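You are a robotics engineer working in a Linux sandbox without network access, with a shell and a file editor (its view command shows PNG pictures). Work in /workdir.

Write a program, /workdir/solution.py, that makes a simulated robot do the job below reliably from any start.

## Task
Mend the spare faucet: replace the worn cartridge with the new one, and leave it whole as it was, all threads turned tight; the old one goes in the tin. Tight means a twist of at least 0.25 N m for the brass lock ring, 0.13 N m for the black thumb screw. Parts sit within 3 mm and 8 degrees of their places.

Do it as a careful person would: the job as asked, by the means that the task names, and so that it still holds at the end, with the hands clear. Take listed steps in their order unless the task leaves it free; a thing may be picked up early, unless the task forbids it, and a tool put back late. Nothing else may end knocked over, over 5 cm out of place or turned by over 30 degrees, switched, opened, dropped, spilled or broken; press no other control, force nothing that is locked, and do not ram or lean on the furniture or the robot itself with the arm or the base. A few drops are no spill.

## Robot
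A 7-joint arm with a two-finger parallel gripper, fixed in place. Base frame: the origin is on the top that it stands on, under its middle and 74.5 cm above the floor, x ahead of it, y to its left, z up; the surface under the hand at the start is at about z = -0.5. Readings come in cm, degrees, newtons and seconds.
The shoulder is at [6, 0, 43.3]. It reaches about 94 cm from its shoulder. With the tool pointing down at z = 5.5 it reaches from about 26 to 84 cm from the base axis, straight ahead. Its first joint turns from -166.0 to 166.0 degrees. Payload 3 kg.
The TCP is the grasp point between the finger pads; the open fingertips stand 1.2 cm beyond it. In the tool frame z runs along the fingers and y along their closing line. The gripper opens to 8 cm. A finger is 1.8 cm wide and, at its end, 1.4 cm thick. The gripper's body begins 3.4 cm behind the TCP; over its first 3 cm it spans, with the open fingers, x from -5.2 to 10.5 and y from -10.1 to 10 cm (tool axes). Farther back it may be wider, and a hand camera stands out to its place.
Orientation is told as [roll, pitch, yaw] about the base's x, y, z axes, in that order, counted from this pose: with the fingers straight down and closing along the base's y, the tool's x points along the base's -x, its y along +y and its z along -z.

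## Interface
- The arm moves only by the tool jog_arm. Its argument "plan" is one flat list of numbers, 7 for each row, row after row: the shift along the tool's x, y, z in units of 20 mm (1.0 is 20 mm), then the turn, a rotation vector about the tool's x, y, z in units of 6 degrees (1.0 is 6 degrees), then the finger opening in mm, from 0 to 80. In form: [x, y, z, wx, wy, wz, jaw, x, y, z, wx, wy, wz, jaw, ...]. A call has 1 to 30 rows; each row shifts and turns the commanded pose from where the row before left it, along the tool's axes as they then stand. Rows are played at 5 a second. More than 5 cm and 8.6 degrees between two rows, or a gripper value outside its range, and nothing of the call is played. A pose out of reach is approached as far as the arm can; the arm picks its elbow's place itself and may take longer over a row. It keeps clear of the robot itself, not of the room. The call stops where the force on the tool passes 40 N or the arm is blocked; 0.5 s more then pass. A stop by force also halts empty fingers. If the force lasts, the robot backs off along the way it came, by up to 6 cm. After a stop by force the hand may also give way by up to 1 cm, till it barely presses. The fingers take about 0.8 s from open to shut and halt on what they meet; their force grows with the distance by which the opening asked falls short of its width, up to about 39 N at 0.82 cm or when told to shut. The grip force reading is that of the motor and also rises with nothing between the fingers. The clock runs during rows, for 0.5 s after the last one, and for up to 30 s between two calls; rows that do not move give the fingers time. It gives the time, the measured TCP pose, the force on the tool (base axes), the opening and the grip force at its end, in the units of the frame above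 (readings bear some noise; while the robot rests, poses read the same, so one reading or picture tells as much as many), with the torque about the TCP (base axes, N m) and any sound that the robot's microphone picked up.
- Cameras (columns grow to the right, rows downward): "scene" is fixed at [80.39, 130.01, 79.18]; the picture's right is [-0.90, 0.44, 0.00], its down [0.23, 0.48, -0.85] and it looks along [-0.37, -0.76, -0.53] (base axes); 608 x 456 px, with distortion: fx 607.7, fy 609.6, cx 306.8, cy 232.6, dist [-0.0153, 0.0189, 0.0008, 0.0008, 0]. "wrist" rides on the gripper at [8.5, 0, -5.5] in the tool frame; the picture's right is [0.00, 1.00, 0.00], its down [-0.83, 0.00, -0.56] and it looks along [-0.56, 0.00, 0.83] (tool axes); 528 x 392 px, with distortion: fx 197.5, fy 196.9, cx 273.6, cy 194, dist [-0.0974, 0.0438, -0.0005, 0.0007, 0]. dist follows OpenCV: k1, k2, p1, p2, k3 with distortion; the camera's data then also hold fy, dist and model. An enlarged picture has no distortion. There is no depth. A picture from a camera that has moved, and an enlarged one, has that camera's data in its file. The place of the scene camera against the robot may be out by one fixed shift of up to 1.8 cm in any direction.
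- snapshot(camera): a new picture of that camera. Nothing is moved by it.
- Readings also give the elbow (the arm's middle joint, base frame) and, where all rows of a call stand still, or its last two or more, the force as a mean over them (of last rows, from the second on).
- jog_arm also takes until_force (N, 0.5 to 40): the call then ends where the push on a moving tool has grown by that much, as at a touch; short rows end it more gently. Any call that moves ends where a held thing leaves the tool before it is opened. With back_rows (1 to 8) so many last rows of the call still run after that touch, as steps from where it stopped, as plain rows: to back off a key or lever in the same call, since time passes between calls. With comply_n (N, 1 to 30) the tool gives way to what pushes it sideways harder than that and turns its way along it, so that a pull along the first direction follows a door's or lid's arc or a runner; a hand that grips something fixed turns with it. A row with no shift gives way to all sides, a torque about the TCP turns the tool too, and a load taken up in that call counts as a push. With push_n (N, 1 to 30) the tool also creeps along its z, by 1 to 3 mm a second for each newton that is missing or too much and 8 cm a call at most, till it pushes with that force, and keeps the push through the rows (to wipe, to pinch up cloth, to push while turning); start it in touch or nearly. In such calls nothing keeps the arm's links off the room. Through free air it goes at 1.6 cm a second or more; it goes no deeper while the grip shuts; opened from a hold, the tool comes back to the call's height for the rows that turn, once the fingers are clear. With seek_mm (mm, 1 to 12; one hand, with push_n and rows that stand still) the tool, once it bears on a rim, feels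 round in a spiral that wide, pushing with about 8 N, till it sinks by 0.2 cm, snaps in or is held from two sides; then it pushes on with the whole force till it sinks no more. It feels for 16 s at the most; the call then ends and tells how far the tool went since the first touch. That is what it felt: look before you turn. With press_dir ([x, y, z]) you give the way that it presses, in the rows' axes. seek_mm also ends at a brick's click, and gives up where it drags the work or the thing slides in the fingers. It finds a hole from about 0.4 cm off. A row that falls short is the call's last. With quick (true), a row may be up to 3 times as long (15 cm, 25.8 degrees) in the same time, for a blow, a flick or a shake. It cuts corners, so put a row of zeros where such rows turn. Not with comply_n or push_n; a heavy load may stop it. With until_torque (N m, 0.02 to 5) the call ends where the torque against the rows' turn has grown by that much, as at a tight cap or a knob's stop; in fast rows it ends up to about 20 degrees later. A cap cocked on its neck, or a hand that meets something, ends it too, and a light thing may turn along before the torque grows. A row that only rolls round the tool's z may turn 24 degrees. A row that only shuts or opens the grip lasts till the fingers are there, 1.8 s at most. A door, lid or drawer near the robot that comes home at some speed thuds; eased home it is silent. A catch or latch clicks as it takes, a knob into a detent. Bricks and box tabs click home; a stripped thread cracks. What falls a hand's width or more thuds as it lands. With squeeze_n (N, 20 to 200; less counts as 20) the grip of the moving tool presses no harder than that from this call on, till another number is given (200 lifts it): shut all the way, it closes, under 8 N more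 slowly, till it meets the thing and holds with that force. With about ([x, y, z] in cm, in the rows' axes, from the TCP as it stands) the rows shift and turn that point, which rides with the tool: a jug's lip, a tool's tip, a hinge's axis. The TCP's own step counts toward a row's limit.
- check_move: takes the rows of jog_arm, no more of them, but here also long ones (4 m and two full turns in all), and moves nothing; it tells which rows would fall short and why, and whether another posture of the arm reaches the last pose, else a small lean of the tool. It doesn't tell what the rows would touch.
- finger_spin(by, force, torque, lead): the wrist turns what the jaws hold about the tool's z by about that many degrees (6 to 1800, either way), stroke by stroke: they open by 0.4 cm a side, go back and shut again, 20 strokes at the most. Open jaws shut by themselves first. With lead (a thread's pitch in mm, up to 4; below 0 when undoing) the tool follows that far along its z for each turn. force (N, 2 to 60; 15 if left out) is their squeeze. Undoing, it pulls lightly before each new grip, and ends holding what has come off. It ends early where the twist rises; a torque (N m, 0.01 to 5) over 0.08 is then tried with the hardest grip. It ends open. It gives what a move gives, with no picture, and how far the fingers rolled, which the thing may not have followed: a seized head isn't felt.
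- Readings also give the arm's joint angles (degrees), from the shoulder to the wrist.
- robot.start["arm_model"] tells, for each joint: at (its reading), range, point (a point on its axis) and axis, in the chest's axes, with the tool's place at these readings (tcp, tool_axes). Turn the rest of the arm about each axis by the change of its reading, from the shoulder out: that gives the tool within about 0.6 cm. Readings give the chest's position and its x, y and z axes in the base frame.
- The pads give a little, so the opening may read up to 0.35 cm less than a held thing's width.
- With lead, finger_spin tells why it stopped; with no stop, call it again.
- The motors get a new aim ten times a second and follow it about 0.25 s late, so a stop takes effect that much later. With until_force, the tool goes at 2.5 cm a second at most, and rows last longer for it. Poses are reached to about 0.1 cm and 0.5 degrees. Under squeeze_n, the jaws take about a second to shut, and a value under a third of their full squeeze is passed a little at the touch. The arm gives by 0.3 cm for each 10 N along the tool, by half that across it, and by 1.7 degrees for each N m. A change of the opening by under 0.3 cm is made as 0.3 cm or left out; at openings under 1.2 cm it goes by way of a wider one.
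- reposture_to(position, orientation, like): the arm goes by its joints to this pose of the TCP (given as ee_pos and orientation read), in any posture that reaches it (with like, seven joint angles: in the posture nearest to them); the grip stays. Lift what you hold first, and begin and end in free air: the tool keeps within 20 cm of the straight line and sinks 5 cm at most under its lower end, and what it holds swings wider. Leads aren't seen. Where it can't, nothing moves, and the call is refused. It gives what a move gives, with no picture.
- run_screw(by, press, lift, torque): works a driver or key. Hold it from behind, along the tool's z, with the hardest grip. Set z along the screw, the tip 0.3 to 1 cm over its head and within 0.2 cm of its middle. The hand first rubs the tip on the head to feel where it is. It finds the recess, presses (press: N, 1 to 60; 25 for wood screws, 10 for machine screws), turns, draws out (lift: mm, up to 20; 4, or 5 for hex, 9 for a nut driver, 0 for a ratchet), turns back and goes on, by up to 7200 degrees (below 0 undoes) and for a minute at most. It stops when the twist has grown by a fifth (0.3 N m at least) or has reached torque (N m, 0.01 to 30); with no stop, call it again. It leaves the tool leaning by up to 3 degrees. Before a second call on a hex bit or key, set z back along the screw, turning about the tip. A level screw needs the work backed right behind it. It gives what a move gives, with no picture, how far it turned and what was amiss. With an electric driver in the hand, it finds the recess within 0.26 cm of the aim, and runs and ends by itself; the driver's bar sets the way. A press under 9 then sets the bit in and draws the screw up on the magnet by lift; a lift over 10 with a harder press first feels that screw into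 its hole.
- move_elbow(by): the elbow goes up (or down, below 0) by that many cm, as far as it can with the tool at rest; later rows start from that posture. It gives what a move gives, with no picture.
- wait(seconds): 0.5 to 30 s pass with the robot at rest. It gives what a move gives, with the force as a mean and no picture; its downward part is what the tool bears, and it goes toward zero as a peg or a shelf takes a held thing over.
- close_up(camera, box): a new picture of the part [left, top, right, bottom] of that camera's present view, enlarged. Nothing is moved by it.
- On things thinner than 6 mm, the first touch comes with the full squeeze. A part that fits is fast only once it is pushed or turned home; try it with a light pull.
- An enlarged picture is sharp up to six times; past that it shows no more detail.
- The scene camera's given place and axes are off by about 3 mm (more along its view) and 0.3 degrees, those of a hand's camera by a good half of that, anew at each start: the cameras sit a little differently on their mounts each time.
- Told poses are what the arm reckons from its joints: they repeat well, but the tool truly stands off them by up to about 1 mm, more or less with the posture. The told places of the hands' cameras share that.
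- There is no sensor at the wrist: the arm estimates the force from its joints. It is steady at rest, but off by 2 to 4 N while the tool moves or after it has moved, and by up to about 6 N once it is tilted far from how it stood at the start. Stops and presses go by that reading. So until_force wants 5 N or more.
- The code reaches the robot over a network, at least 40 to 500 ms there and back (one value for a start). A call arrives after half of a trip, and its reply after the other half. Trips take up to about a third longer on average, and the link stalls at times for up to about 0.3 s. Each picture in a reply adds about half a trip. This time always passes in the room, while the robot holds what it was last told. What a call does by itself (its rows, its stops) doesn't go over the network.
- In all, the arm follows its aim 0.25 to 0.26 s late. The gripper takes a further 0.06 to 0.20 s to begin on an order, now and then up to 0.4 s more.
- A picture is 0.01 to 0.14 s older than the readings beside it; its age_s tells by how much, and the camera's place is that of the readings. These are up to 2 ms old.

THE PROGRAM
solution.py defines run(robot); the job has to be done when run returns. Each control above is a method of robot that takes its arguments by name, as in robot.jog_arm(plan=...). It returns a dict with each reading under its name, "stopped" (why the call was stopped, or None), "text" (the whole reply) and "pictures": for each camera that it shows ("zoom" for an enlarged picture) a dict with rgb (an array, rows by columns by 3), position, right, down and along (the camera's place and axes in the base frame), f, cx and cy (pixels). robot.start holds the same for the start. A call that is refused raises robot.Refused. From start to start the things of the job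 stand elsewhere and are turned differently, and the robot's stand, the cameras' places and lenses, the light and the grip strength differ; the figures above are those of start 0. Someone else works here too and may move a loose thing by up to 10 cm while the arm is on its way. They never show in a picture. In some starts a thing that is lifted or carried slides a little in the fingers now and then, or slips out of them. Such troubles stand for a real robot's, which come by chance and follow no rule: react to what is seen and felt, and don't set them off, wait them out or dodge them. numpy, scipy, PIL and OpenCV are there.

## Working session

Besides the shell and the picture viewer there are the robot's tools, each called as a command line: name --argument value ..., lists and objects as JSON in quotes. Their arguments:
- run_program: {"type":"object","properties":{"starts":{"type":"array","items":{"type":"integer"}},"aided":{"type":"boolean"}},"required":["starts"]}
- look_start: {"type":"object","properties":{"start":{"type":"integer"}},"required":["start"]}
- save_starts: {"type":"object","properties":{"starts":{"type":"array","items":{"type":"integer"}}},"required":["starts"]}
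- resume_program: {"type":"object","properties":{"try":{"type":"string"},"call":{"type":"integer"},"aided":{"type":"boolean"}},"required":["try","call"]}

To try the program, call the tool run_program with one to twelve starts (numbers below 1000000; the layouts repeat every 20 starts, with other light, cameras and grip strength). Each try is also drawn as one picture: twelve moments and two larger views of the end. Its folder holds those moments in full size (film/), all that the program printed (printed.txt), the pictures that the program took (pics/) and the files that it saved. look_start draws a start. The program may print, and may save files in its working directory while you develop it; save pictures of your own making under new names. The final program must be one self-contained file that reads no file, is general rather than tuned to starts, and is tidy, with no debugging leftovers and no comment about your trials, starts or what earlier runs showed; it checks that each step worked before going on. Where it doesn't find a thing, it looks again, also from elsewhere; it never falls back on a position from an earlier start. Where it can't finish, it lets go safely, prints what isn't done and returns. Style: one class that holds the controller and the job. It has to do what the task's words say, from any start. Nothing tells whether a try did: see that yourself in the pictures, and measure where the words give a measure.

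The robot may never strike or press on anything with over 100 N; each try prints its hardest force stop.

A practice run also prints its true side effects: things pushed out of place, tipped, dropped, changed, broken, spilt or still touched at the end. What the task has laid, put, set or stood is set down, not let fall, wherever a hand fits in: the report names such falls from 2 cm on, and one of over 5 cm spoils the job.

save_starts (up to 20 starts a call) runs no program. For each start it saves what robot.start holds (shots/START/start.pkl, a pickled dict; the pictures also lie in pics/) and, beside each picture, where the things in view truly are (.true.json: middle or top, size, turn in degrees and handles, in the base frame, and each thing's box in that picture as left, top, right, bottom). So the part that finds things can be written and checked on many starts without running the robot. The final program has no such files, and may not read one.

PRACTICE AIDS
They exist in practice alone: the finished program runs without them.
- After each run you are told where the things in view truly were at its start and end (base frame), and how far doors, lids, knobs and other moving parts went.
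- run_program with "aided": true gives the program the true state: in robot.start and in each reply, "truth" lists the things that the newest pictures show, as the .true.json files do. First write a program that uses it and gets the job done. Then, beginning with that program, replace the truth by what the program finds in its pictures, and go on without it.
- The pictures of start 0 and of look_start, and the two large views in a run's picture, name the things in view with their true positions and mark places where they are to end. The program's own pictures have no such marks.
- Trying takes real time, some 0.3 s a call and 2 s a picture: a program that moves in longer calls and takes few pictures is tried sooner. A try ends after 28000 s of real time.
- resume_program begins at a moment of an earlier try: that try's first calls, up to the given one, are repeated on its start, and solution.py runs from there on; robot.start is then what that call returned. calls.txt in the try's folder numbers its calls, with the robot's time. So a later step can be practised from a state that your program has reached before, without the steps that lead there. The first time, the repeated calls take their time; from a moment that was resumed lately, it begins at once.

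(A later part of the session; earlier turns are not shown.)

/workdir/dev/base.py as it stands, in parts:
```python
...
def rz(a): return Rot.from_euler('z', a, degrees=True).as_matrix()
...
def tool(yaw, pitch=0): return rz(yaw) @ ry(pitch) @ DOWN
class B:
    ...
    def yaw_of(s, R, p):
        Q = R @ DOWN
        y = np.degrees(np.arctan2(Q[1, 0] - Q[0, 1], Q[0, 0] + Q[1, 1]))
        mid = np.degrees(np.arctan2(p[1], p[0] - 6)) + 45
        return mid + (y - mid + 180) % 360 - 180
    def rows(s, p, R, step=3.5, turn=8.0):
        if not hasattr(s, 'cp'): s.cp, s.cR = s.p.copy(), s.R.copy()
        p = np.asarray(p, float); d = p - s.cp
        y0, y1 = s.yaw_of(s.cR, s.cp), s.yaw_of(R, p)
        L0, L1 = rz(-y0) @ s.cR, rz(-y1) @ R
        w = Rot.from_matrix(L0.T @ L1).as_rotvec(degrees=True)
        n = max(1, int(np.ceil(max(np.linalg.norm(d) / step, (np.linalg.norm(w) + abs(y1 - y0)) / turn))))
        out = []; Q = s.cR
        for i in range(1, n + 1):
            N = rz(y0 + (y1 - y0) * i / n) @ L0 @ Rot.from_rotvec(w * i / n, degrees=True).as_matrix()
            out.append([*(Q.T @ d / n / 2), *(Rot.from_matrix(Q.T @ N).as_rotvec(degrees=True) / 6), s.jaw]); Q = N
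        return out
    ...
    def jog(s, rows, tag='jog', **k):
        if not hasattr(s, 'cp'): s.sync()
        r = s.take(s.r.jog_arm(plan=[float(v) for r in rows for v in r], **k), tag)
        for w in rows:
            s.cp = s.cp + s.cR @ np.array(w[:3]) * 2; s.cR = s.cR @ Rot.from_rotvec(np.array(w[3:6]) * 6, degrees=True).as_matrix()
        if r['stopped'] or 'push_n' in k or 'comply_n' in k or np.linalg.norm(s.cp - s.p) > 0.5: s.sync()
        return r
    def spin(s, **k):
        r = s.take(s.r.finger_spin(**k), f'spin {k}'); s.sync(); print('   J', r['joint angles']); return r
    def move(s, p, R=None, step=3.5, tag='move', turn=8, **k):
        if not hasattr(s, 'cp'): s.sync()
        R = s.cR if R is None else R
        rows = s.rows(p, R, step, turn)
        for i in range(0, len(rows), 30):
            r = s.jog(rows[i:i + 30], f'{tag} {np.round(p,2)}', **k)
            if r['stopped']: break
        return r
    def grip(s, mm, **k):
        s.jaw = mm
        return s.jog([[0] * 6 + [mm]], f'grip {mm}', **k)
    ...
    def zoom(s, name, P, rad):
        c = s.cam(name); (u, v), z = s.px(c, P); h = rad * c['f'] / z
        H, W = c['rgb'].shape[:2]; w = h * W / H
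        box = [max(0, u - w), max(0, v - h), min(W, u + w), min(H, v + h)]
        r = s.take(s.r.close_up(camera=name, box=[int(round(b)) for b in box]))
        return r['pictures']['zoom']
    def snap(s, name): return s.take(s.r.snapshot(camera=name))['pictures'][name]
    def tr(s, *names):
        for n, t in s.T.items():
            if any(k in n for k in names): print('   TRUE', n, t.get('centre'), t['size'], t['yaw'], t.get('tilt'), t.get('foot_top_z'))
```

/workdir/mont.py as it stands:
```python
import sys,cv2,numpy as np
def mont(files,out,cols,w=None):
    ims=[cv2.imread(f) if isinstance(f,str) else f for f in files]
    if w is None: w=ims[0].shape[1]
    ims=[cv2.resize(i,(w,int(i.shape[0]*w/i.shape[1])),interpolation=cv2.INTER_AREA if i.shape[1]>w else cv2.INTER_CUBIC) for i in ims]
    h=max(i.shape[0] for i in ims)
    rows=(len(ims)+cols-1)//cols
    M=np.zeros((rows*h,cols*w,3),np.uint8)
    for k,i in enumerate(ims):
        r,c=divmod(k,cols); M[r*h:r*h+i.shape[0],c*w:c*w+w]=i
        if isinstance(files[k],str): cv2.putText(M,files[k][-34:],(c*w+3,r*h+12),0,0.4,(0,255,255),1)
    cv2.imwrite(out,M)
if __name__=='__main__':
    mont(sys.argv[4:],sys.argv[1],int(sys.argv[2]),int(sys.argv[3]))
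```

resume_program --try "007_start1" --call 63 --aided true

```text
start 1: the program ran to its end; ended at 262 s after 42 calls; force stops 0; side effects: bt nut is still touched; picture: runs/008_start1/film.png
truly, at the start (base frame, cm): new cartridge middle [21.2, 30.7, 3.5], turned -32.0 degrees; tap lever middle [21.1, 47.2, 13.1], turned -101.0 degrees; chrome dome middle [24.3, 46.5, 10.2], turned -101.0 degrees; black thumb screw middle [24.3, 46.5, 13.7], turned 116.0 degrees; scrap top [19.2, 69.1, 0.3], turned -101.0 degrees; spare faucet middle [21.2, 47.1, 4.9], turned -101.0 degrees; tap parts board middle [19.0, 47.6, -0.5], turned -101.0 degrees; tin middle [19.2, 69.1, 1.1], turned -101.0 degrees
truly, at the end (base frame, cm): new cartridge middle [21.2, 30.7, 3.5], turned -32.0 degrees; tap lever middle [7.6, 32.5, 1.3], turned -102.0 degrees; brass lock ring middle [24.3, 46.5, 9.9], turned 146.0 degrees; chrome dome middle [29.4, 61.9, 1.3], turned -101.0 degrees; black thumb screw middle [10.8, 31.8, 1.8], turned 117.0 degrees; worn cartridge middle [24.3, 46.5, 9.7], turned -101.0 degrees; scrap top [19.2, 69.1, 0.3], turned -101.0 degrees; spare faucet middle [21.2, 47.1, 4.9], turned -101.0 degrees; tap parts board middle [19.0, 47.6, -0.5], turned -101.0 degrees; tap leaflet middle [46.1, 34.2, 13.0], turned -100.0 degrees; tin middle [19.2, 69.1, 1.1], turned -101.0 degrees
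 [0.6, -0.8, 0.0] M [0.11, -0.02, 0.19] w 5.15 25.6 
235 move [29.32 61.82  4.  ] | p [29.43, 61.81, 3.87] o [0.1, 0.1, 78.9] F [-0.6, -0.2, 1.3] M [0.02, 0.06, 0.03] w 5.15 25.0 
239 move [29.32 61.82  1.  ] | p [29.41, 61.82, 1.64] o [0.1, 0.1, 78.9] F [-0.1, 0.7, 1.2] M [-0.08, 0.09, 0.05] w 5.15 26.0 {'stopped': 'stopped in row 14: the force on the tool changed by as much as was asked; the commanded po'}
240 grip 70 | p [29.41, 61.82, 1.63] o [0.1, 0.1, 78.9] F [0.1, 0.8, 0.8] M [-0.09, 0.1, 0.06] w 6.95 0.1 
241 move [29.32 61.82  8.  ] | p [29.29, 61.81, 7.95] o [0.1, 0.1, 78.9] F [0.6, -0.3, -0.9] M [0.01, 0.01, -0.01] w 6.95 0.0 
   TRUE chrome dome [29.4, 61.9, 1.3] [5.2, 5.2, 2.8] -101.0 0 [-0.1, 2.7]
244 move [29.32 61.82 17.  ] | p [29.21, 61.75, 16.91] o [0.1, 0.2, 78.9] F [1.2, 0.2, -1.0] M [0.04, 0.04, 0.08] w 6.95 0.0 
246 move [24.3 46.5 17. ] | p [24.14, 46.43, 16.98] o [0.0, -0.4, 33.7] F [0.5, -0.4, -0.7] M [0.18, 0.18, -0.01] w 6.95 0.1 
251 move [24.3 46.5 10.6] | p [24.22, 46.48, 10.55] o [-0.1, -0.2, 33.9] F [0.6, -0.4, 1.5] M [0.01, 0.08, 0.22] w 6.95 0.1 
253 grip 0 | p [24.19, 46.5, 10.55] o [0.0, -0.3, 33.9] F [1.9, -0.5, 1.8] M [-0.28, -0.16, 0.06] w 4.5 43.4 
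   TRUE new cartridge [21.2, 30.7, 3.5] [3.3, 3.3, 7.1] -32.0 0 [-0.1, 7.0]
   TRUE brass lock ring [24.3, 46.5, 9.9] [4.5, 4.5, 1.7] 122.0 0 [9.1, 10.8]
   TRUE worn cartridge [24.3, 46.5, 9.7] [3.3, 3.3, 7.1] -101.0 0 [6.1, 13.2]
255 move [24.3 46.5 10.6] | p [24.19, 46.5, 10.55] o [0.0, -0.3, 37.8] F [0.5, -2.0, 0.8] M [0.31, -0.03, -0.01] w 4.5 44.1 
256 move [24.3 46.5 10.6] | p [24.2, 46.49, 10.55] o [0.0, -0.3, 41.8] F [-0.2, -1.9, 0.5] M [0.32, 0.23, 0.12] w 4.5 44.0 
258 move [24.3 46.5 10.6] | p [24.2, 46.49, 10.55] o [0.0, -0.3, 45.9] F [0.4, -2.9, 1.1] M [0.64, 0.42, 0.03] w 4.5 43.5 
259 move [24.3 46.5 10.6] | p [24.2, 46.48, 10.56] o [0.0, -0.3, 50.0] F [0.2, -1.3, 0.5] M [0.37, 0.33, -0.04] w 4.5 43.3 
260 move [24.3 46.5 10.6] | p [24.21, 46.48, 10.56] o [0.0, -0.3, 54.0] F [3.8, -0.5, -1.3] M [0.2, 0.19, -0.09] w 4.5 44.3 
261 move [24.3 46.5 10.6] | p [24.21, 46.48, 10.56] o [0.0, -0.3, 57.8] F [1.9, -0.4, -0.7] M [-0.06, -0.13, -0.03] w 4.5 43.9 
   TRUE new cartridge [21.2, 30.7, 3.5] [3.3, 3.3, 7.1] -32.0 0 [-0.1, 7.0]
   TRUE brass lock ring [24.3, 46.5, 9.9] [4.5, 4.5, 1.7] 146.0 0 [9.1, 10.8]
   TRUE worn cartridge [24.3, 46.5, 9.7] [3.3, 3.3, 7.1] -101.0 0 [6.1, 13.2]
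   TRUE spare faucet [21.2, 47.1, 4.9] [11.6, 16.8, 10.0] -101.0 0 [-0.1, 9.9]
```

```bash
cd /workdir; cat runs/008_start1/printed.txt | cut -c1-200 | head -32;  python3 mont.py m1.png 4 480 $(ls runs/008_start1/pics/*zoom.png | tail -n 12)
```

```text
193 move [24.3 46.5 18. ] | p [24.35, 46.37, 18.06] o [0.0, 0.0, 169.4] F [0.5, 1.7, -2.6] M [-0.12, -0.12, -0.1] w 3.62 27.2 
196 move [10.26 31.91 18.  ] | p [10.31, 31.85, 18.05] o [0.0, 17.0, 169.0] F [0.0, 0.4, 0.4] M [0.02, 0.16, -0.17] w 3.62 26.9 
198 move [10.26 31.91  5.  ] | p [10.23, 31.91, 4.98] o [0.0, 17.0, 169.0] F [0.0, -0.8, 0.2] M [-0.05, 0.13, 0.19] w 3.62 27.0 
   TRUE tap lever [7.3, 32.5, 3.4] [3.7, 10.2, 2.7] -102.0 21 [0.3, 6.5]
204 move [10.26 31.91  1.  ] | p [10.3, 31.87, 2.23] o [0.0, 17.0, 169.0] F [-0.4, -0.4, 1.4] M [0.0, 0.08, 0.13] w 3.62 26.9 {'stopped': 'stopped in row 16: the force on the tool changed by as much a
   TRUE tap lever [7.3, 32.5, 0.8] [3.7, 10.2, 2.7] -102.0 18 [-2.1, 3.6]
206 grip 55 | p [10.3, 31.88, 2.23] o [0.0, 17.0, 169.0] F [-0.8, -0.1, 0.7] M [0.01, 0.06, 0.14] w 5.53 0.1 
207 move [ 8.58 32.21  7.97] | p [8.53, 32.2, 7.95] o [0.0, 17.0, 169.0] F [0.2, -0.4, 0.5] M [-0.03, 0.04, -0.08] w 5.53 0.0 
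   TRUE tap lever [7.6, 32.5, 1.3] [3.7, 10.2, 2.7] -102.0 0 [-0.1, 2.7]
   TRUE black thumb screw [10.8, 31.8, 1.8] [2.1, 2.1, 2.4] 117.0 0 [0.6, 3.0]
210 move [10.26 31.91 20.  ] | p [10.24, 31.96, 19.99] o [0.0, 16.9, 169.0] F [-0.1, 0.4, -0.3] M [0.01, 0.0, -0.03] w 5.53 0.0 
214 move [24.3 46.5 20. ] | p [24.33, 46.49, 19.97] o [0.0, 0.1, 79.0] F [-0.6, -1.2, 0.2] M [0.16, 0.01, 0.08] w 7.53 0.1 
216 move [24.3 46.5 16. ] | p [24.32, 46.46, 15.96] o [0.0, 0.2, 78.9] F [-0.7, 0.7, 1.3] M [0.0, 0.02, 0.15] w 7.53 0.0 
220 move [24.3 46.5 10.6] | p [24.32, 46.49, 10.52] o [0.1, 0.1, 78.8] F [0.9, 1.0, 0.5] M [-0.06, 0.07, 0.05] w 7.53 0.0 
   TRUE new cartridge [21.2, 30.7, 3.5] [3.3, 3.3, 7.1] -32.0 0 [-0.1, 7.0]
   TRUE brass lock ring [24.3, 46.5, 9.9] [4.5, 4.5, 1.7] 122.0 0 [9.1, 10.8]
   TRUE chrome dome [24.3, 46.5, 10.2] [5.2, 5.2, 2.8] -101.0 0 [8.8, 11.6]
   TRUE worn cartridge [24.3, 46.5, 9.7] [3.3, 3.3, 7.1] -101.0 0 [6.1, 13.2]
224 grip 0 | p [24.26, 46.49, 10.54] o [0.1, 0.1, 78.9] F [-1.9, -0.3, 0.9] M [0.01, 0.27, -0.04] w 5.15 25.9 
229 move [24.3 46.5 17. ] | p [24.26, 46.46, 16.89] o [0.1, 0.1, 78.9] F [0.1, -0.2, -1.7] M [0.1, 0.12, -0.3] w 5.15 25.9 {'heard': 'pop'}
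   TRUE new cartridge [21.2, 30.7, 3.5] [3.3, 3.3, 7.1] -32.0 0 [-0.1, 7.0]
   TRUE brass lock ring [24.3, 46.5, 9.9] [4.5, 4.5, 1.7] 122.0 0 [9.1, 10.8]
   TRUE chrome dome [24.3, 46.5, 16.6] [5.2, 5.2, 2.8] -101.0 0 [15.2, 18.0]
   TRUE worn cartridge [24.3, 46.5, 9.7] [3.3, 3.3, 7.1] -101.0 0 [6.1, 13.2]
232 move [29.32 61.82 17.  ] | p [29.36, 61.82, 16.89] o [0.1, 0.2, 78.9] F [0.6, -0.8, 0.0] M [0.11, -0.02, 0.19] w 5.15 25.6 
235 move [29.32 61.82  4.  ] | p [29.43, 61.81, 3.87] o [0.1, 0.1, 78.9] F [-0.6, -0.2, 1.3] M [0.02, 0.06, 0.03] w 5.15 25.0 
239 move [29.32 61.82  1.  ] | p [29.41, 61.82, 1.64] o [0.1, 0.1, 78.9] F [-0.1, 0.7, 1.2] M [-0.08, 0.09, 0.05] w 5.15 26.0 {'stopped': 'stopped in row 14: the force on the tool changed by as much a
240 grip 70 | p [29.41, 61.82, 1.63] o [0.1, 0.1, 78.9] F [0.1, 0.8, 0.8] M [-0.09, 0.1, 0.06] w 6.95 0.1 
241 move [29.32 61.82  8.  ] | p [29.29, 61.81, 7.95] o [0.1, 0.1, 78.9] F [0.6, -0.3, -0.9] M [0.01, 0.01, -0.01] w 6.95 0.0 
   TRUE chrome dome [29.4, 61.9, 1.3] [5.2, 5.2, 2.8] -101.0 0 [-0.1, 2.7]
244 move [29.32 61.82 17.  ] | p [29.21, 61.75, 16.91] o [0.1, 0.2, 78.9] F [1.2, 0.2, -1.0] M [0.04, 0.04, 0.08] w 6.95 0.0 
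246 move [24.3 46.5 17. ] | p [24.14, 46.43, 16.98] o [0.0, -0.4, 33.7] F [0.5, -0.4, -0.7] M [0.18, 0.18, -0.01] w 6.95 0.1 
```

View /workdir/m1.png

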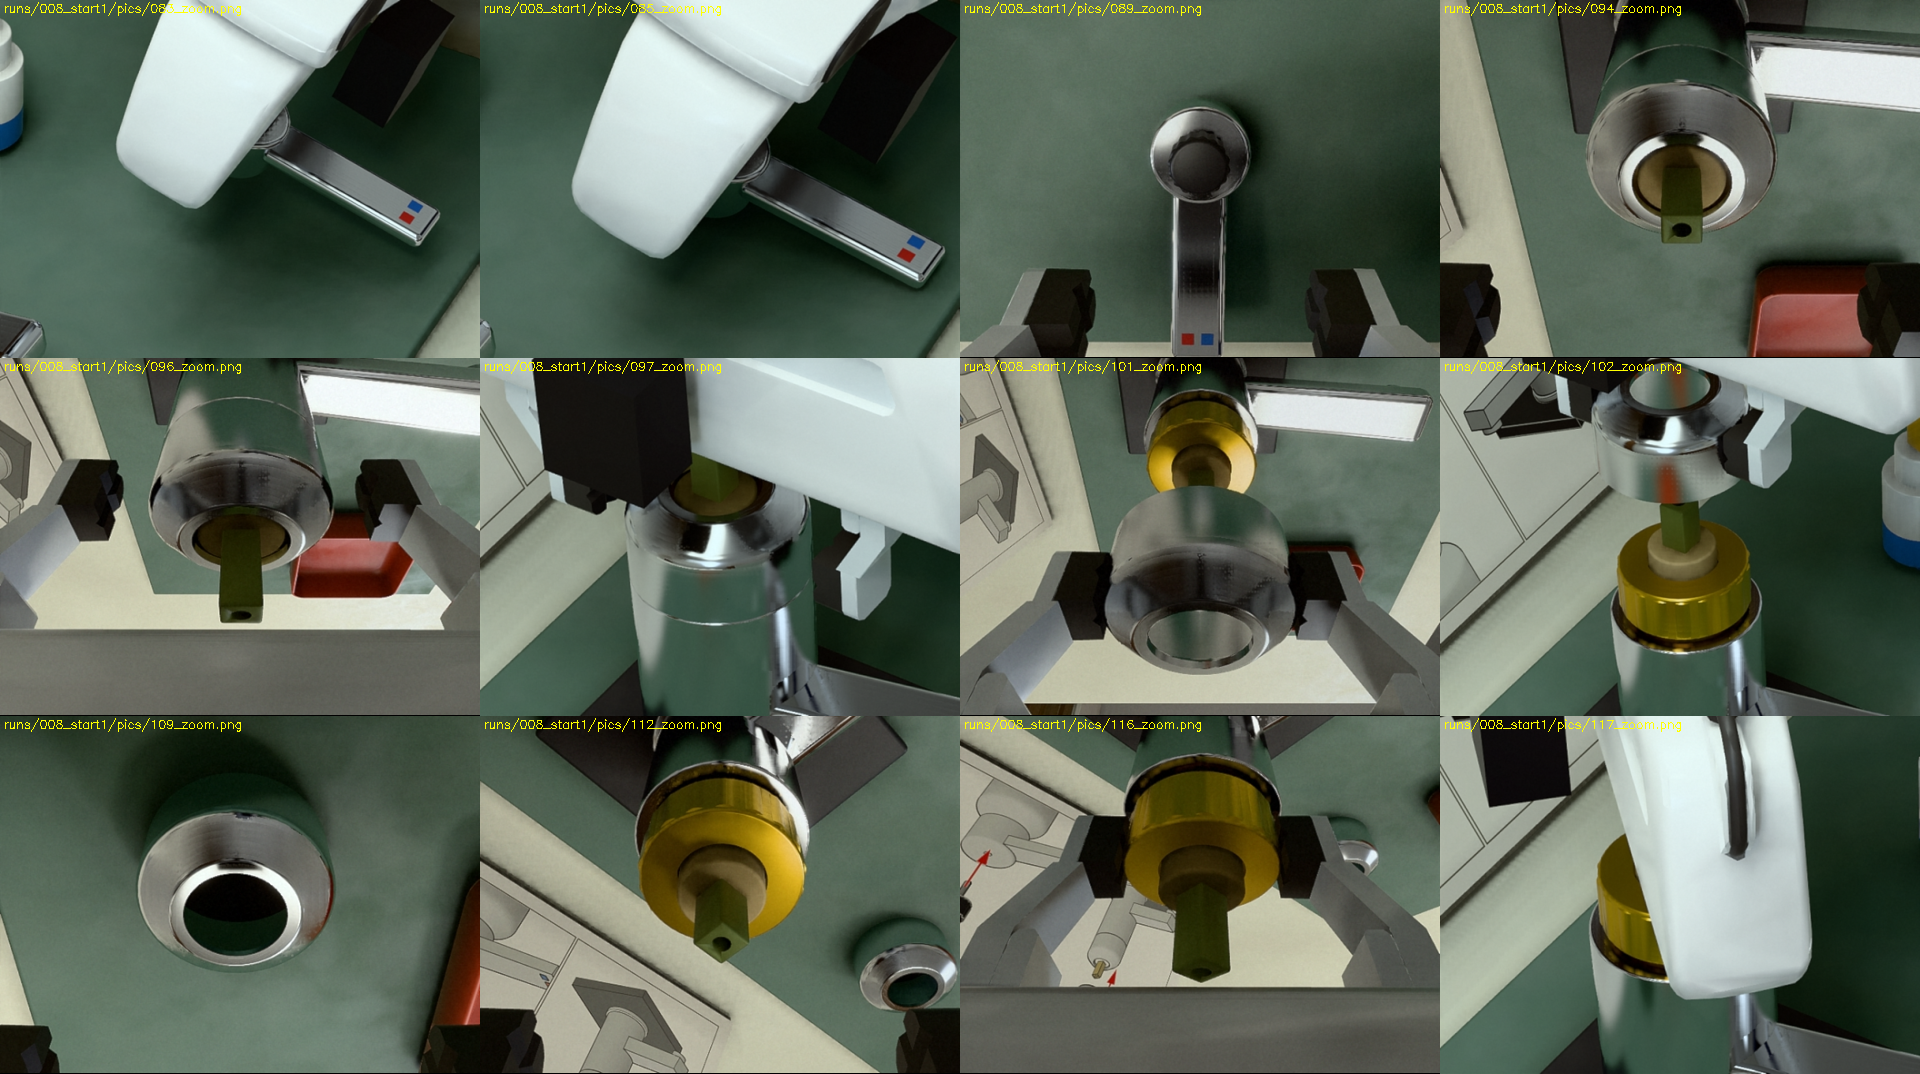

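```bash
cd /workdir; tail -2 runs/008_start1/calls.txt; cat > dev/e2.py <<'E'
def run(robot):
    b = B(robot); b.jaw = 0
    A = np.array([24.3, 46.5, 0]); yaw = 79; Z = np.array([0, 0, 1.])
    U = rz(yaw)[:, 0]; V = rz(yaw)[:, 1]
    def mv(*a, **k):
        r = b.move(*a, **k)
        if r['stopped']: raise SystemExit
    for i in range(6):
        r = b.spin(by=-360, lead=-1.5, force=20); b.snap('wrist'); b.tr('ring', 'faucet')
        if r['stopped']: break
    mv(A + 16 * Z, step=0.3, until_force=12)
    mv(A + 17 * Z, tool(yaw))
    b.zoom('wrist', A + 14 * Z, 5.5); b.zoom('scene', A + 13 * Z, 6); b.tr('ring')
    P = A + 16 * U + 6 * V
    P = A - 10 * U + 15 * V
    mv(P + 17 * Z); mv(P + 4 * Z, step=2, until_force=8)
    b.move(P + 1 * Z, step=0.2, until_force=6)
    b.grip(60); mv(P + 8 * Z); b.zoom('wrist', P + 1.5 * Z, 4.5); b.tr('ring')
    mv(P + 17 * Z); mv(A + 17 * Z, tool(yaw))
    b.zoom('wrist', A + 11 * Z, 4.5)
    b.jaw = 30
    mv(A + 12.8 * Z, step=0.4, until_force=8)
    b.grip(0, squeeze_n=200)
    b.zoom('wrist', A + 11 * Z, 4.5)
    mv(A + 19 * Z, step=0.3, until_force=15)
    b.zoom('wrist', A + 14 * Z, 6); b.zoom('scene', A + 12 * Z, 4); b.tr('worn', 'faucet')
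    mv(A + 28 * Z); mv(A + 28 * Z, tool(yaw + 40, -75))
    b.zoom('scene', b.p + 5 * b.R[:, 2], 5); b.tr('worn')
    mv(A + 28 * Z, tool(yaw + 40, -100))
    b.zoom('scene', b.p + 6 * b.R[:, 2], 4); b.tr('worn')
    mv(A + 28 * Z, tool(yaw))
    P = np.array([19.2, 69.1, 0]); mv(P + 20 * Z); mv(P + 9 * Z, step=2)
    b.move(P + 6 * Z, step=0.2, until_force=6); b.grip(40); mv(P + 20 * Z); b.snap('wrist'); b.tr('worn')
    R = tool(yaw, 34); c = A + 22 * Z
    b.jaw = 80
    mv(c - R @ [8.5, 0, -5.5], R)
    b.zoom('wrist', A + 8 * Z, 3)
    R = tool(yaw, 0); c = A + 24 * Z
    mv(c - R @ [8.5, 0, -5.5], R)
    b.zoom('wrist', A + 8 * Z, 3)
E
cat dev/base.py dev/e2.py > solution.py
```

```text
104 260.9 s jog_arm
105 261.4 s snapshot
```

resume_program --try "008_start1" --call 104 --aided true

```text
start 1: the program crashed; ended at 417 s after 45 calls; force stops 0; side effects: none; picture: runs/009_start1/film.png
truly, at the start (base frame, cm): new cartridge middle [21.2, 30.7, 3.5], turned -32.0 degrees; tap lever middle [21.1, 47.2, 13.1], turned -101.0 degrees; chrome dome middle [24.3, 46.5, 10.2], turned -101.0 degrees; black thumb screw middle [24.3, 46.5, 13.7], turned 116.0 degrees; scrap top [19.2, 69.1, 0.3], turned -101.0 degrees; spare faucet middle [21.2, 47.1, 4.9], turned -101.0 degrees; tap parts board middle [19.0, 47.6, -0.5], turned -101.0 degrees; tin middle [19.2, 69.1, 1.1], turned -101.0 degrees
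truly, at the end (base frame, cm): tap lever middle [7.6, 32.5, 1.3], turned -102.0 degrees; brass lock ring middle [7.7, 39.6, 0.8], turned 53.0 degrees; chrome dome middle [29.4, 61.9, 1.3], turned -101.0 degrees; black thumb screw middle [10.8, 31.8, 1.8], turned 117.0 degrees; worn cartridge middle [24.3, 46.5, 9.7], turned -101.0 degrees; scrap top [19.2, 69.1, 0.3], turned -101.0 degrees; tin middle [19.2, 69.1, 1.1], turned -101.0 degrees; tap parts board middle [19.0, 47.6, -0.5], turned -101.0 degrees; spare faucet middle [21.2, 47.1, 4.9], turned -101.0 degrees; tap leaflet middle [46.1, 34.2, 13.0], turned -100.0 degrees
-0.2, 1.1] M [0.05, 0.04, -0.03] w 0.0 34.0 {'out of reach, approached as far as the arm can': 'row 2 (row 2: joint 7 at its end (1 is at the shoulder); short by 0.4 cm and 7.0 degrees)'}
397 move [19.2 69.1 20. ] | p [21.36, 57.52, 20.81] o [12.9, -5.4, -24.8] F [0.1, -1.0, 0.0] M [0.01, -0.17, -0.11] w 0.0 34.7 {'out of reach, approached as far as the arm can': 'row 4 (row 4: joint 7 at its end (1 is at the shoulder); short by 1.6 cm and 0.0 degrees)'}
399 move [19.2 69.1  9. ] | p [20.24, 63.74, 14.5] o [13.0, -5.3, -24.8] F [-1.5, -0.1, 1.8] M [-0.06, -0.25, 0.08] w 0.0 33.9 {'out of reach, approached as far as the arm can': 'row 5 (row 5: joint 7 at its end (1 is at the shoulder); short by 0.4 cm and 0.0 degrees)'}
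406 move [19.2 69.1  6. ] | p [19.58, 66.83, 9.58] o [13.5, -5.3, -25.4] F [-1.7, -0.4, 0.0] M [0.03, -0.17, 0.02] w 0.0 33.8 
411 move [19.2 69.1  6. ] | p [19.2, 68.58, 6.66] o [14.1, -5.3, -26.0] F [-0.7, 0.1, 1.3] M [-0.02, -0.06, -0.03] w 0.0 33.5 
413 grip 40 | p [19.15, 68.61, 6.66] o [14.1, -5.3, -26.0] F [-0.6, -0.3, 1.3] M [-0.06, -0.06, -0.05] w 4.0 0.1 
414 move [19.2 69.1 20. ] | p [19.11, 68.65, 7.64] o [14.1, -5.3, -26.0] F [0.1, -1.1, -0.8] M [0.16, 0.07, -0.1] w 4.0 0.1 {'out of reach, approached as far as the arm can': 'row 1 (row 1: joint 7 at its end (1 is at the shoulder); short by 2.4 cm and 0.0 degrees)'}
   TRUE worn cartridge [24.3, 46.5, 9.7] [3.3, 3.3, 7.1] -101.0 0 [6.1, 13.2]
416 move [25.06 50.4  12.69] | p [19.13, 68.66, 7.63] o [14.1, -5.3, -26.0] F [0.1, -1.1, -0.7] M [0.17, 0.06, -0.1] w 8.0 0.1 {'out of reach, approached as far as the arm can': 'row 1 (row 1: joint 7 at its end (1 is at the shoulder); short by 1.0 cm and 6.0 degrees)'}
Traceback (most recent call last):
  File "solution.py", line 124, in run
    b.zoom('wrist', A + 8 * Z, 3)
    ~~~~~~^^^^^^^^^^^^^^^^^^^^^^^
  File "solution.py", line 82, in zoom
    r = s.take(s.r.close_up(camera=name, box=[int(round(b)) for b in box]))
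               ~~~~~~~~~~~~^^^^^^^^^^^^^^^^^^^^^^^^^^^^^^^^^^^^^^^^^^^^^^^
Refused: 411 is not a number from 0 to 392
```

```bash
cd /workdir; cat runs/009_start1/printed.txt | cut -c1-260 | head -24;  python3 mont.py m1.png 4 480 $(ls runs/009_start1/pics/*zoom.png | tail -n 11)
```

```text
286 spin {'by': -360, 'lead': -1.5, 'force': 20} | p [24.21, 46.45, 10.73] o [0.4, 0.6, -121.6] F [0.1, 1.0, -1.0] M [-0.08, 0.13, -0.12] w 6.83 0.0 {'fingers rolled': -360.0, 'strokes': 3}
   J [19.4, 43.0, 42.1, 129.3, -63.3, 31.2, -126.3]
   TRUE brass lock ring [24.3, 46.5, 10.1] [4.5, 4.5, 1.7] 146.0 0 [9.2, 11.0]
   TRUE spare faucet [21.2, 47.1, 4.9] [11.6, 16.8, 10.0] -101.0 0 [-0.1, 9.9]
323 spin {'by': -360, 'lead': -1.5, 'force': 20} | p [24.25, 46.54, 10.86] o [0.0, 0.7, -121.3] F [-0.5, 0.5, 0.7] M [-0.01, -0.06, -0.11] w 6.83 0.0 {'fingers rolled': -360.0, 'strokes': 3}
   J [19.7, 42.6, 41.7, 129.5, -62.2, 30.5, -127.5]
   TRUE brass lock ring [24.3, 46.5, 10.2] [4.5, 4.5, 1.7] 145.0 0 [9.4, 11.1]
   TRUE spare faucet [21.2, 47.1, 4.9] [11.6, 16.8, 10.0] -101.0 0 [-0.1, 9.9]
343 spin {'by': -360, 'lead': -1.5, 'force': 20} | p [24.22, 46.53, 11.39] o [0.2, 0.5, -61.2] F [0.6, -1.2, -2.4] M [0.2, 0.06, -0.21] w 4.5 16.9 {'stopped': 'it has come off its thread and is still held', 'fingers rolled': -240.0, 'strokes': 2}
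   J [12.5, 46.9, 49.0, 129.0, -67.7, 36.1, -185.3]
   TRUE brass lock ring [24.3, 46.5, 10.8] [4.5, 4.5, 1.7] 25.0 1 [9.9, 11.7]
   TRUE spare faucet [21.2, 47.1, 4.9] [11.6, 16.8, 10.0] -101.0 0 [-0.1, 9.9]
348 move [24.3 46.5 16. ] | p [24.25, 46.49, 16.03] o [0.2, 0.4, -61.2] F [-0.3, 0.1, -1.9] M [0.08, -0.03, -0.12] w 4.47 42.5 
350 move [24.3 46.5 17. ] | p [24.33, 46.48, 16.37] o [0.5, 0.2, -33.5] F [0.7, 0.8, -0.7] M [-0.12, 0.11, -0.04] w 4.47 42.4 {'out of reach, approached as far as the arm can': 'row 4 (row 4: joint 7 at its end (1 is at the shoulder); short by 0.1 cm and 4.0 d
   TRUE brass lock ring [24.3, 46.5, 15.7] [4.5, 4.5, 1.7] 53.0 1 [14.8, 16.7]
355 move [ 7.67 39.55 17.  ] | p [7.57, 39.5, 17.02] o [0.4, 0.1, -33.4] F [1.3, 0.6, -0.6] M [0.09, 0.1, 0.05] w 4.47 42.3 
361 move [ 7.67 39.55  4.  ] | p [7.59, 39.53, 3.99] o [0.4, 0.2, -33.4] F [0.8, -0.1, -0.4] M [0.07, 0.07, 0.02] w 4.47 43.0 
364 move [ 7.67 39.55  1.  ] | p [7.57, 39.54, 3.09] o [0.6, 0.1, -33.6] F [-1.4, -2.5, 0.4] M [0.38, -0.03, 0.05] w 4.47 42.5 {'stopped': 'stopped in row 7: the force on the tool changed by as much as was asked; the commanded pos'}
365 grip 60 | p [7.58, 39.56, 3.11] o [0.6, 0.4, -33.5] F [-1.1, -0.7, 3.1] M [0.36, -0.09, 0.0] w 5.97 0.0 
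366 move [ 7.67 39.55  8.  ] | p [7.68, 39.53, 7.97] o [0.2, 0.5, -33.5] F [-0.4, 0.6, 0.5] M [-0.12, 0.08, 0.0] w 5.97 0.1 
   TRUE brass lock ring [7.7, 39.6, 0.8] [4.5, 4.5, 1.7] 53.0 0 [-0.1, 1.7]
368 move [ 7.67 39.55 17.  ] | p [7.81, 39.51, 16.95] o [0.3, 0.4, -33.5] F [0.6, -0.2, -0.1] M [0.12, 0.08, 0.01] w 5.97 0.0 
370 move [24.3 46.5 17. ] | p [10.58, 40.75, 16.89] o [0.2, 0.5, -14.6] F [-0.7, 0.1, -0.1] M [-0.23, -0.02, -0.1] w 5.97 0.1 {'out of reach, approached as far as the arm can': 'row 3 (row 3: joint 7 at its end (1 is at the shoulder); short by 0.6 cm and 4.0 d
372 move [24.3 46.5 12.8] | p [10.97, 40.98, 16.89] o [0.5, 0.1, -15.2] F [-1.3, 0.1, -0.2] M [0.01, -0.23, 0.01] w 2.98 0.0 {'out of reach, approached as far as the arm can': 'row 2 (row 2: joint 7 at its end (1 is at the shoulder); short by 0.3 cm and 1.0 de
```

View /workdir/m1.png

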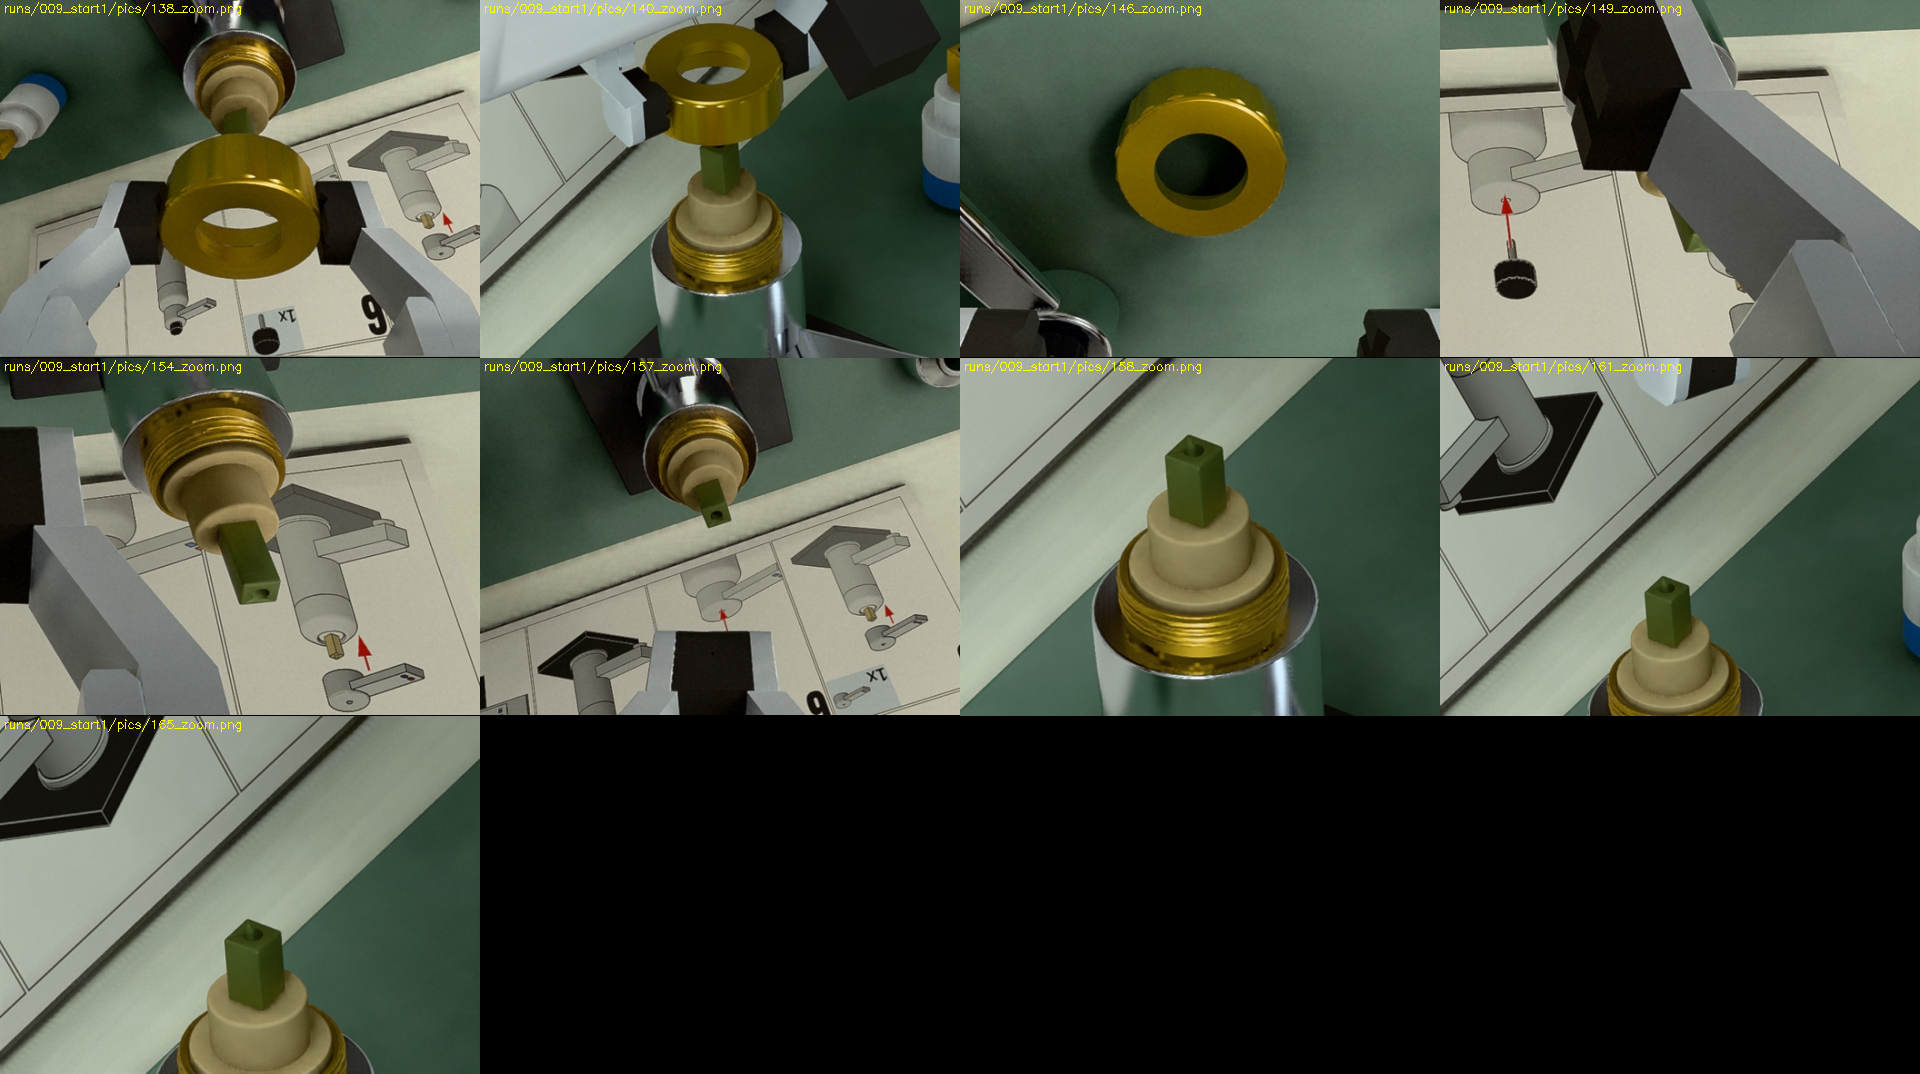

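```bash
cd /workdir; grep spin runs/009_start1/calls.txt; python3 - <<'E'
s=open('dev/base.py').read()
s=s.replace("""        y0, y1 = s.yaw_of(s.cR, s.cp), s.yaw_of(R, p)
""","""        y0, y1 = s.yaw_of(s.cR, s.cp), s.yaw_of(R, p)
        g = np.degrees(np.arctan2(s.cp[1], s.cp[0] - 6)) - s.last['joint angles'][6]
        y0 = g + (y0 - g + 180) % 360 - 180
        if np.allclose(R, s.cR): y1 = y0
""")
s=s.replace("""        for w in rows:
            s.cp""","""        if any(k.startswith('out of reach') for k in r): r['stopped'] = 'reach'
        for w in rows:
            s.cp""")
open('dev/base.py','w').write(s)
s=open('dev/e2.py').read()
a=s.index("    for i in range(6):"); b=s.index("    mv(A + 16 * Z, step=0.3")
s=s[:a]+s[b:]
s=s.replace("P = A - 10 * U + 15 * V","P = A - 9 * U + 15 * V").replace("    b.zoom('wrist', A + 14 * Z, 5.5); b.zoom('scene', A + 13 * Z, 6); b.tr('ring')\n","    print(b.last['joint angles'])\n")
open('dev/e2.py','w').write(s)
E
cat dev/base.py dev/e2.py > solution.py
```

```text
18 72.2 s finger_spin
21 130.2 s finger_spin
105 286.1 s finger_spin
107 322.9 s finger_spin
109 343.3 s finger_spin
```

resume_program --try "009_start1" --call 109 --aided true

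```text
start 1: the program ran to its end; ended at 382 s after 16 calls; force stops 0; side effects: bt worn is still touched; picture: runs/010_start1/film.png
truly, at the start (base frame, cm): new cartridge middle [21.2, 30.7, 3.5], turned -32.0 degrees; tap lever middle [21.1, 47.2, 13.1], turned -101.0 degrees; chrome dome middle [24.3, 46.5, 10.2], turned -101.0 degrees; black thumb screw middle [24.3, 46.5, 13.7], turned 116.0 degrees; scrap top [19.2, 69.1, 0.3], turned -101.0 degrees; spare faucet middle [21.2, 47.1, 4.9], turned -101.0 degrees; tap parts board middle [19.0, 47.6, -0.5], turned -101.0 degrees; tin middle [19.2, 69.1, 1.1], turned -101.0 degrees
truly, at the end (base frame, cm): new cartridge middle [21.2, 30.7, 3.5], turned -32.0 degrees; tap lever middle [7.6, 32.5, 1.3], turned -102.0 degrees; brass lock ring middle [7.8, 40.5, 0.8], turned 165.0 degrees; chrome dome middle [29.4, 61.9, 1.3], turned -101.0 degrees; black thumb screw middle [10.8, 31.8, 1.8], turned 117.0 degrees; worn cartridge middle [24.3, 46.5, 10.3], turned -101.0 degrees; scrap top [19.2, 69.1, 0.3], turned -101.0 degrees; spare faucet middle [21.3, 47.1, 4.9], turned -101.0 degrees; tap parts board middle [19.0, 47.6, -0.5], turned -101.0 degrees; tap leaflet middle [46.1, 34.2, 13.0], turned -100.0 degrees; tin middle [19.2, 69.1, 1.1], turned -101.0 degrees
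348 move [24.3 46.5 16. ] | p [24.23, 46.47, 16.09] o [0.2, 0.4, -61.2] F [0.0, 1.0, -2.4] M [-0.04, 0.13, -0.17] w 4.47 42.8 
354 move [24.3 46.5 17. ] | p [24.23, 46.51, 17.21] o [0.1, -0.1, 79.6] F [0.5, 0.1, -1.7] M [-0.09, 0.0, -0.21] w 4.47 42.5 
[42.1, 22.4, 23.7, 136.3, -21.3, 24.5, 4.2]
356 move [ 7.86 40.53 17.  ] | p [7.73, 40.43, 17.18] o [0.0, -0.2, 79.4] F [0.3, 0.4, 0.0] M [-0.05, 0.14, -0.08] w 4.47 42.6 
362 move [ 7.86 40.53  4.  ] | p [7.81, 40.46, 4.13] o [-0.1, -0.2, 79.3] F [0.3, -0.3, -0.9] M [0.06, 0.02, 0.15] w 4.47 42.8 
367 move [ 7.86 40.53  1.  ] | p [7.81, 40.46, 1.37] o [-0.1, -0.2, 79.4] F [0.9, -0.7, 0.6] M [-0.01, 0.13, 0.27] w 4.47 42.5 {'stopped': 'stopped in row 15: the force on the tool changed by as much as was asked; the commanded po'}
368 grip 60 | p [7.81, 40.46, 1.37] o [-0.1, -0.2, 79.4] F [1.1, -0.3, 0.4] M [-0.02, 0.19, 0.29] w 5.97 0.1 
369 move [ 7.86 40.53  8.  ] | p [7.85, 40.56, 8.05] o [-0.1, -0.2, 79.4] F [0.9, 0.2, -0.2] M [-0.1, 0.11, 0.0] w 5.97 0.0 
   TRUE brass lock ring [7.8, 40.5, 0.8] [4.5, 4.5, 1.7] 165.0 0 [-0.1, 1.7]
372 move [ 7.86 40.53 17.  ] | p [7.85, 40.53, 17.0] o [-0.1, -0.2, 79.4] F [0.5, -0.1, 0.6] M [0.07, 0.2, -0.22] w 5.97 0.0 
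374 move [24.3 46.5 17. ] | p [24.37, 46.48, 16.91] o [0.1, 0.2, 79.0] F [-0.6, -0.8, 0.5] M [-0.04, -0.07, 0.07] w 5.97 0.1 
378 move [24.3 46.5 12.8] | p [24.37, 46.47, 12.78] o [0.0, 0.1, 78.9] F [1.2, 0.1, 0.6] M [-0.04, 0.26, 0.21] w 2.98 0.1 
380 grip 0 | p [24.32, 46.47, 12.78] o [0.0, 0.1, 79.0] F [0.2, 0.4, 1.6] M [-0.19, 0.31, 0.18] w 0.93 43.8 
382 move [24.3 46.5 19. ] | p [24.3, 46.4, 13.41] o [0.0, 0.3, 79.0] F [-1.1, -3.2, 5.9] M [-0.23, 0.08, -0.22] w 0.93 43.6 {'stopped': 'stopped in row 5: the force on the tool changed by as much as was asked; the commanded pos'}
```

```bash
cd /workdir; cat runs/010_start1/printed.txt | cut -c1-200 | head -20;  python3 mont.py m1.png 3 600 $(ls runs/010_start1/pics/*zoom.png | tail -n 9)
```

```text
348 move [24.3 46.5 16. ] | p [24.23, 46.47, 16.09] o [0.2, 0.4, -61.2] F [0.0, 1.0, -2.4] M [-0.04, 0.13, -0.17] w 4.47 42.8 
354 move [24.3 46.5 17. ] | p [24.23, 46.51, 17.21] o [0.1, -0.1, 79.6] F [0.5, 0.1, -1.7] M [-0.09, 0.0, -0.21] w 4.47 42.5 
[42.1, 22.4, 23.7, 136.3, -21.3, 24.5, 4.2]
356 move [ 7.86 40.53 17.  ] | p [7.73, 40.43, 17.18] o [0.0, -0.2, 79.4] F [0.3, 0.4, 0.0] M [-0.05, 0.14, -0.08] w 4.47 42.6 
362 move [ 7.86 40.53  4.  ] | p [7.81, 40.46, 4.13] o [-0.1, -0.2, 79.3] F [0.3, -0.3, -0.9] M [0.06, 0.02, 0.15] w 4.47 42.8 
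367 move [ 7.86 40.53  1.  ] | p [7.81, 40.46, 1.37] o [-0.1, -0.2, 79.4] F [0.9, -0.7, 0.6] M [-0.01, 0.13, 0.27] w 4.47 42.5 {'stopped': 'stopped in row 15: the force on the tool changed by as much 
368 grip 60 | p [7.81, 40.46, 1.37] o [-0.1, -0.2, 79.4] F [1.1, -0.3, 0.4] M [-0.02, 0.19, 0.29] w 5.97 0.1 
369 move [ 7.86 40.53  8.  ] | p [7.85, 40.56, 8.05] o [-0.1, -0.2, 79.4] F [0.9, 0.2, -0.2] M [-0.1, 0.11, 0.0] w 5.97 0.0 
   TRUE brass lock ring [7.8, 40.5, 0.8] [4.5, 4.5, 1.7] 165.0 0 [-0.1, 1.7]
372 move [ 7.86 40.53 17.  ] | p [7.85, 40.53, 17.0] o [-0.1, -0.2, 79.4] F [0.5, -0.1, 0.6] M [0.07, 0.2, -0.22] w 5.97 0.0 
374 move [24.3 46.5 17. ] | p [24.37, 46.48, 16.91] o [0.1, 0.2, 79.0] F [-0.6, -0.8, 0.5] M [-0.04, -0.07, 0.07] w 5.97 0.1 
378 move [24.3 46.5 12.8] | p [24.37, 46.47, 12.78] o [0.0, 0.1, 78.9] F [1.2, 0.1, 0.6] M [-0.04, 0.26, 0.21] w 2.98 0.1 
380 grip 0 | p [24.32, 46.47, 12.78] o [0.0, 0.1, 79.0] F [0.2, 0.4, 1.6] M [-0.19, 0.31, 0.18] w 0.93 43.8 
382 move [24.3 46.5 19. ] | p [24.3, 46.4, 13.41] o [0.0, 0.3, 79.0] F [-1.1, -3.2, 5.9] M [-0.23, 0.08, -0.22] w 0.93 43.6 {'stopped': 'stopped in row 5: the force on the tool changed by as much as w
```

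View /workdir/m1.png

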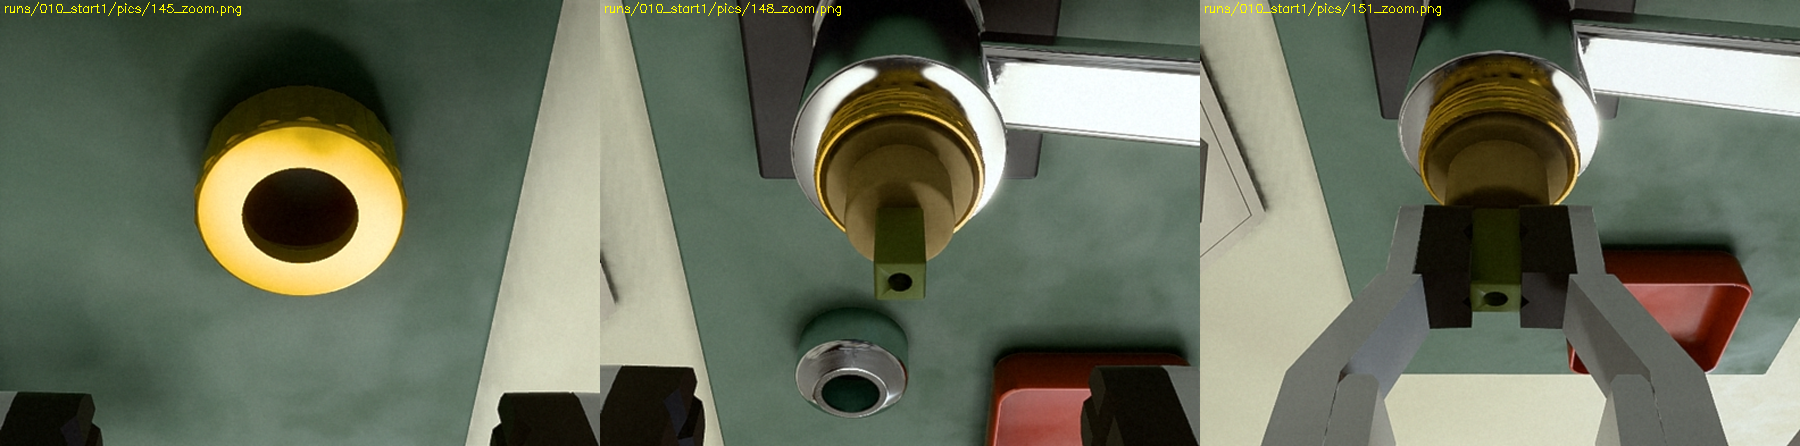

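```bash
cd /workdir; tail -4 runs/010_start1/calls.txt; python3 - <<'E'
s=open('dev/e2.py').read()
a=s.index("    mv(A + 16 * Z, step=0.3"); b=s.index("    mv(A + 19 * Z, step=0.3")
s=s[:a]+"""    b.snap('wrist'); p0 = b.p.copy()
    for dz in [0.1,0.2,0.3,0.4,0.5,0.6,0.7,0.8,1,1.2,1.5,2,2.5,3,3.5,4]:
        b.move(p0 + dz * Z, step=0.1); b.tr('worn', 'faucet')
"""+s[b:]
open('dev/e2.py','w').write(s)
E
cat dev/base.py dev/e2.py > solution.py
```

```text
122 378.0 s jog_arm
123 379.5 s jog_arm
124 380.0 s close_up
125 382.2 s jog_arm
```

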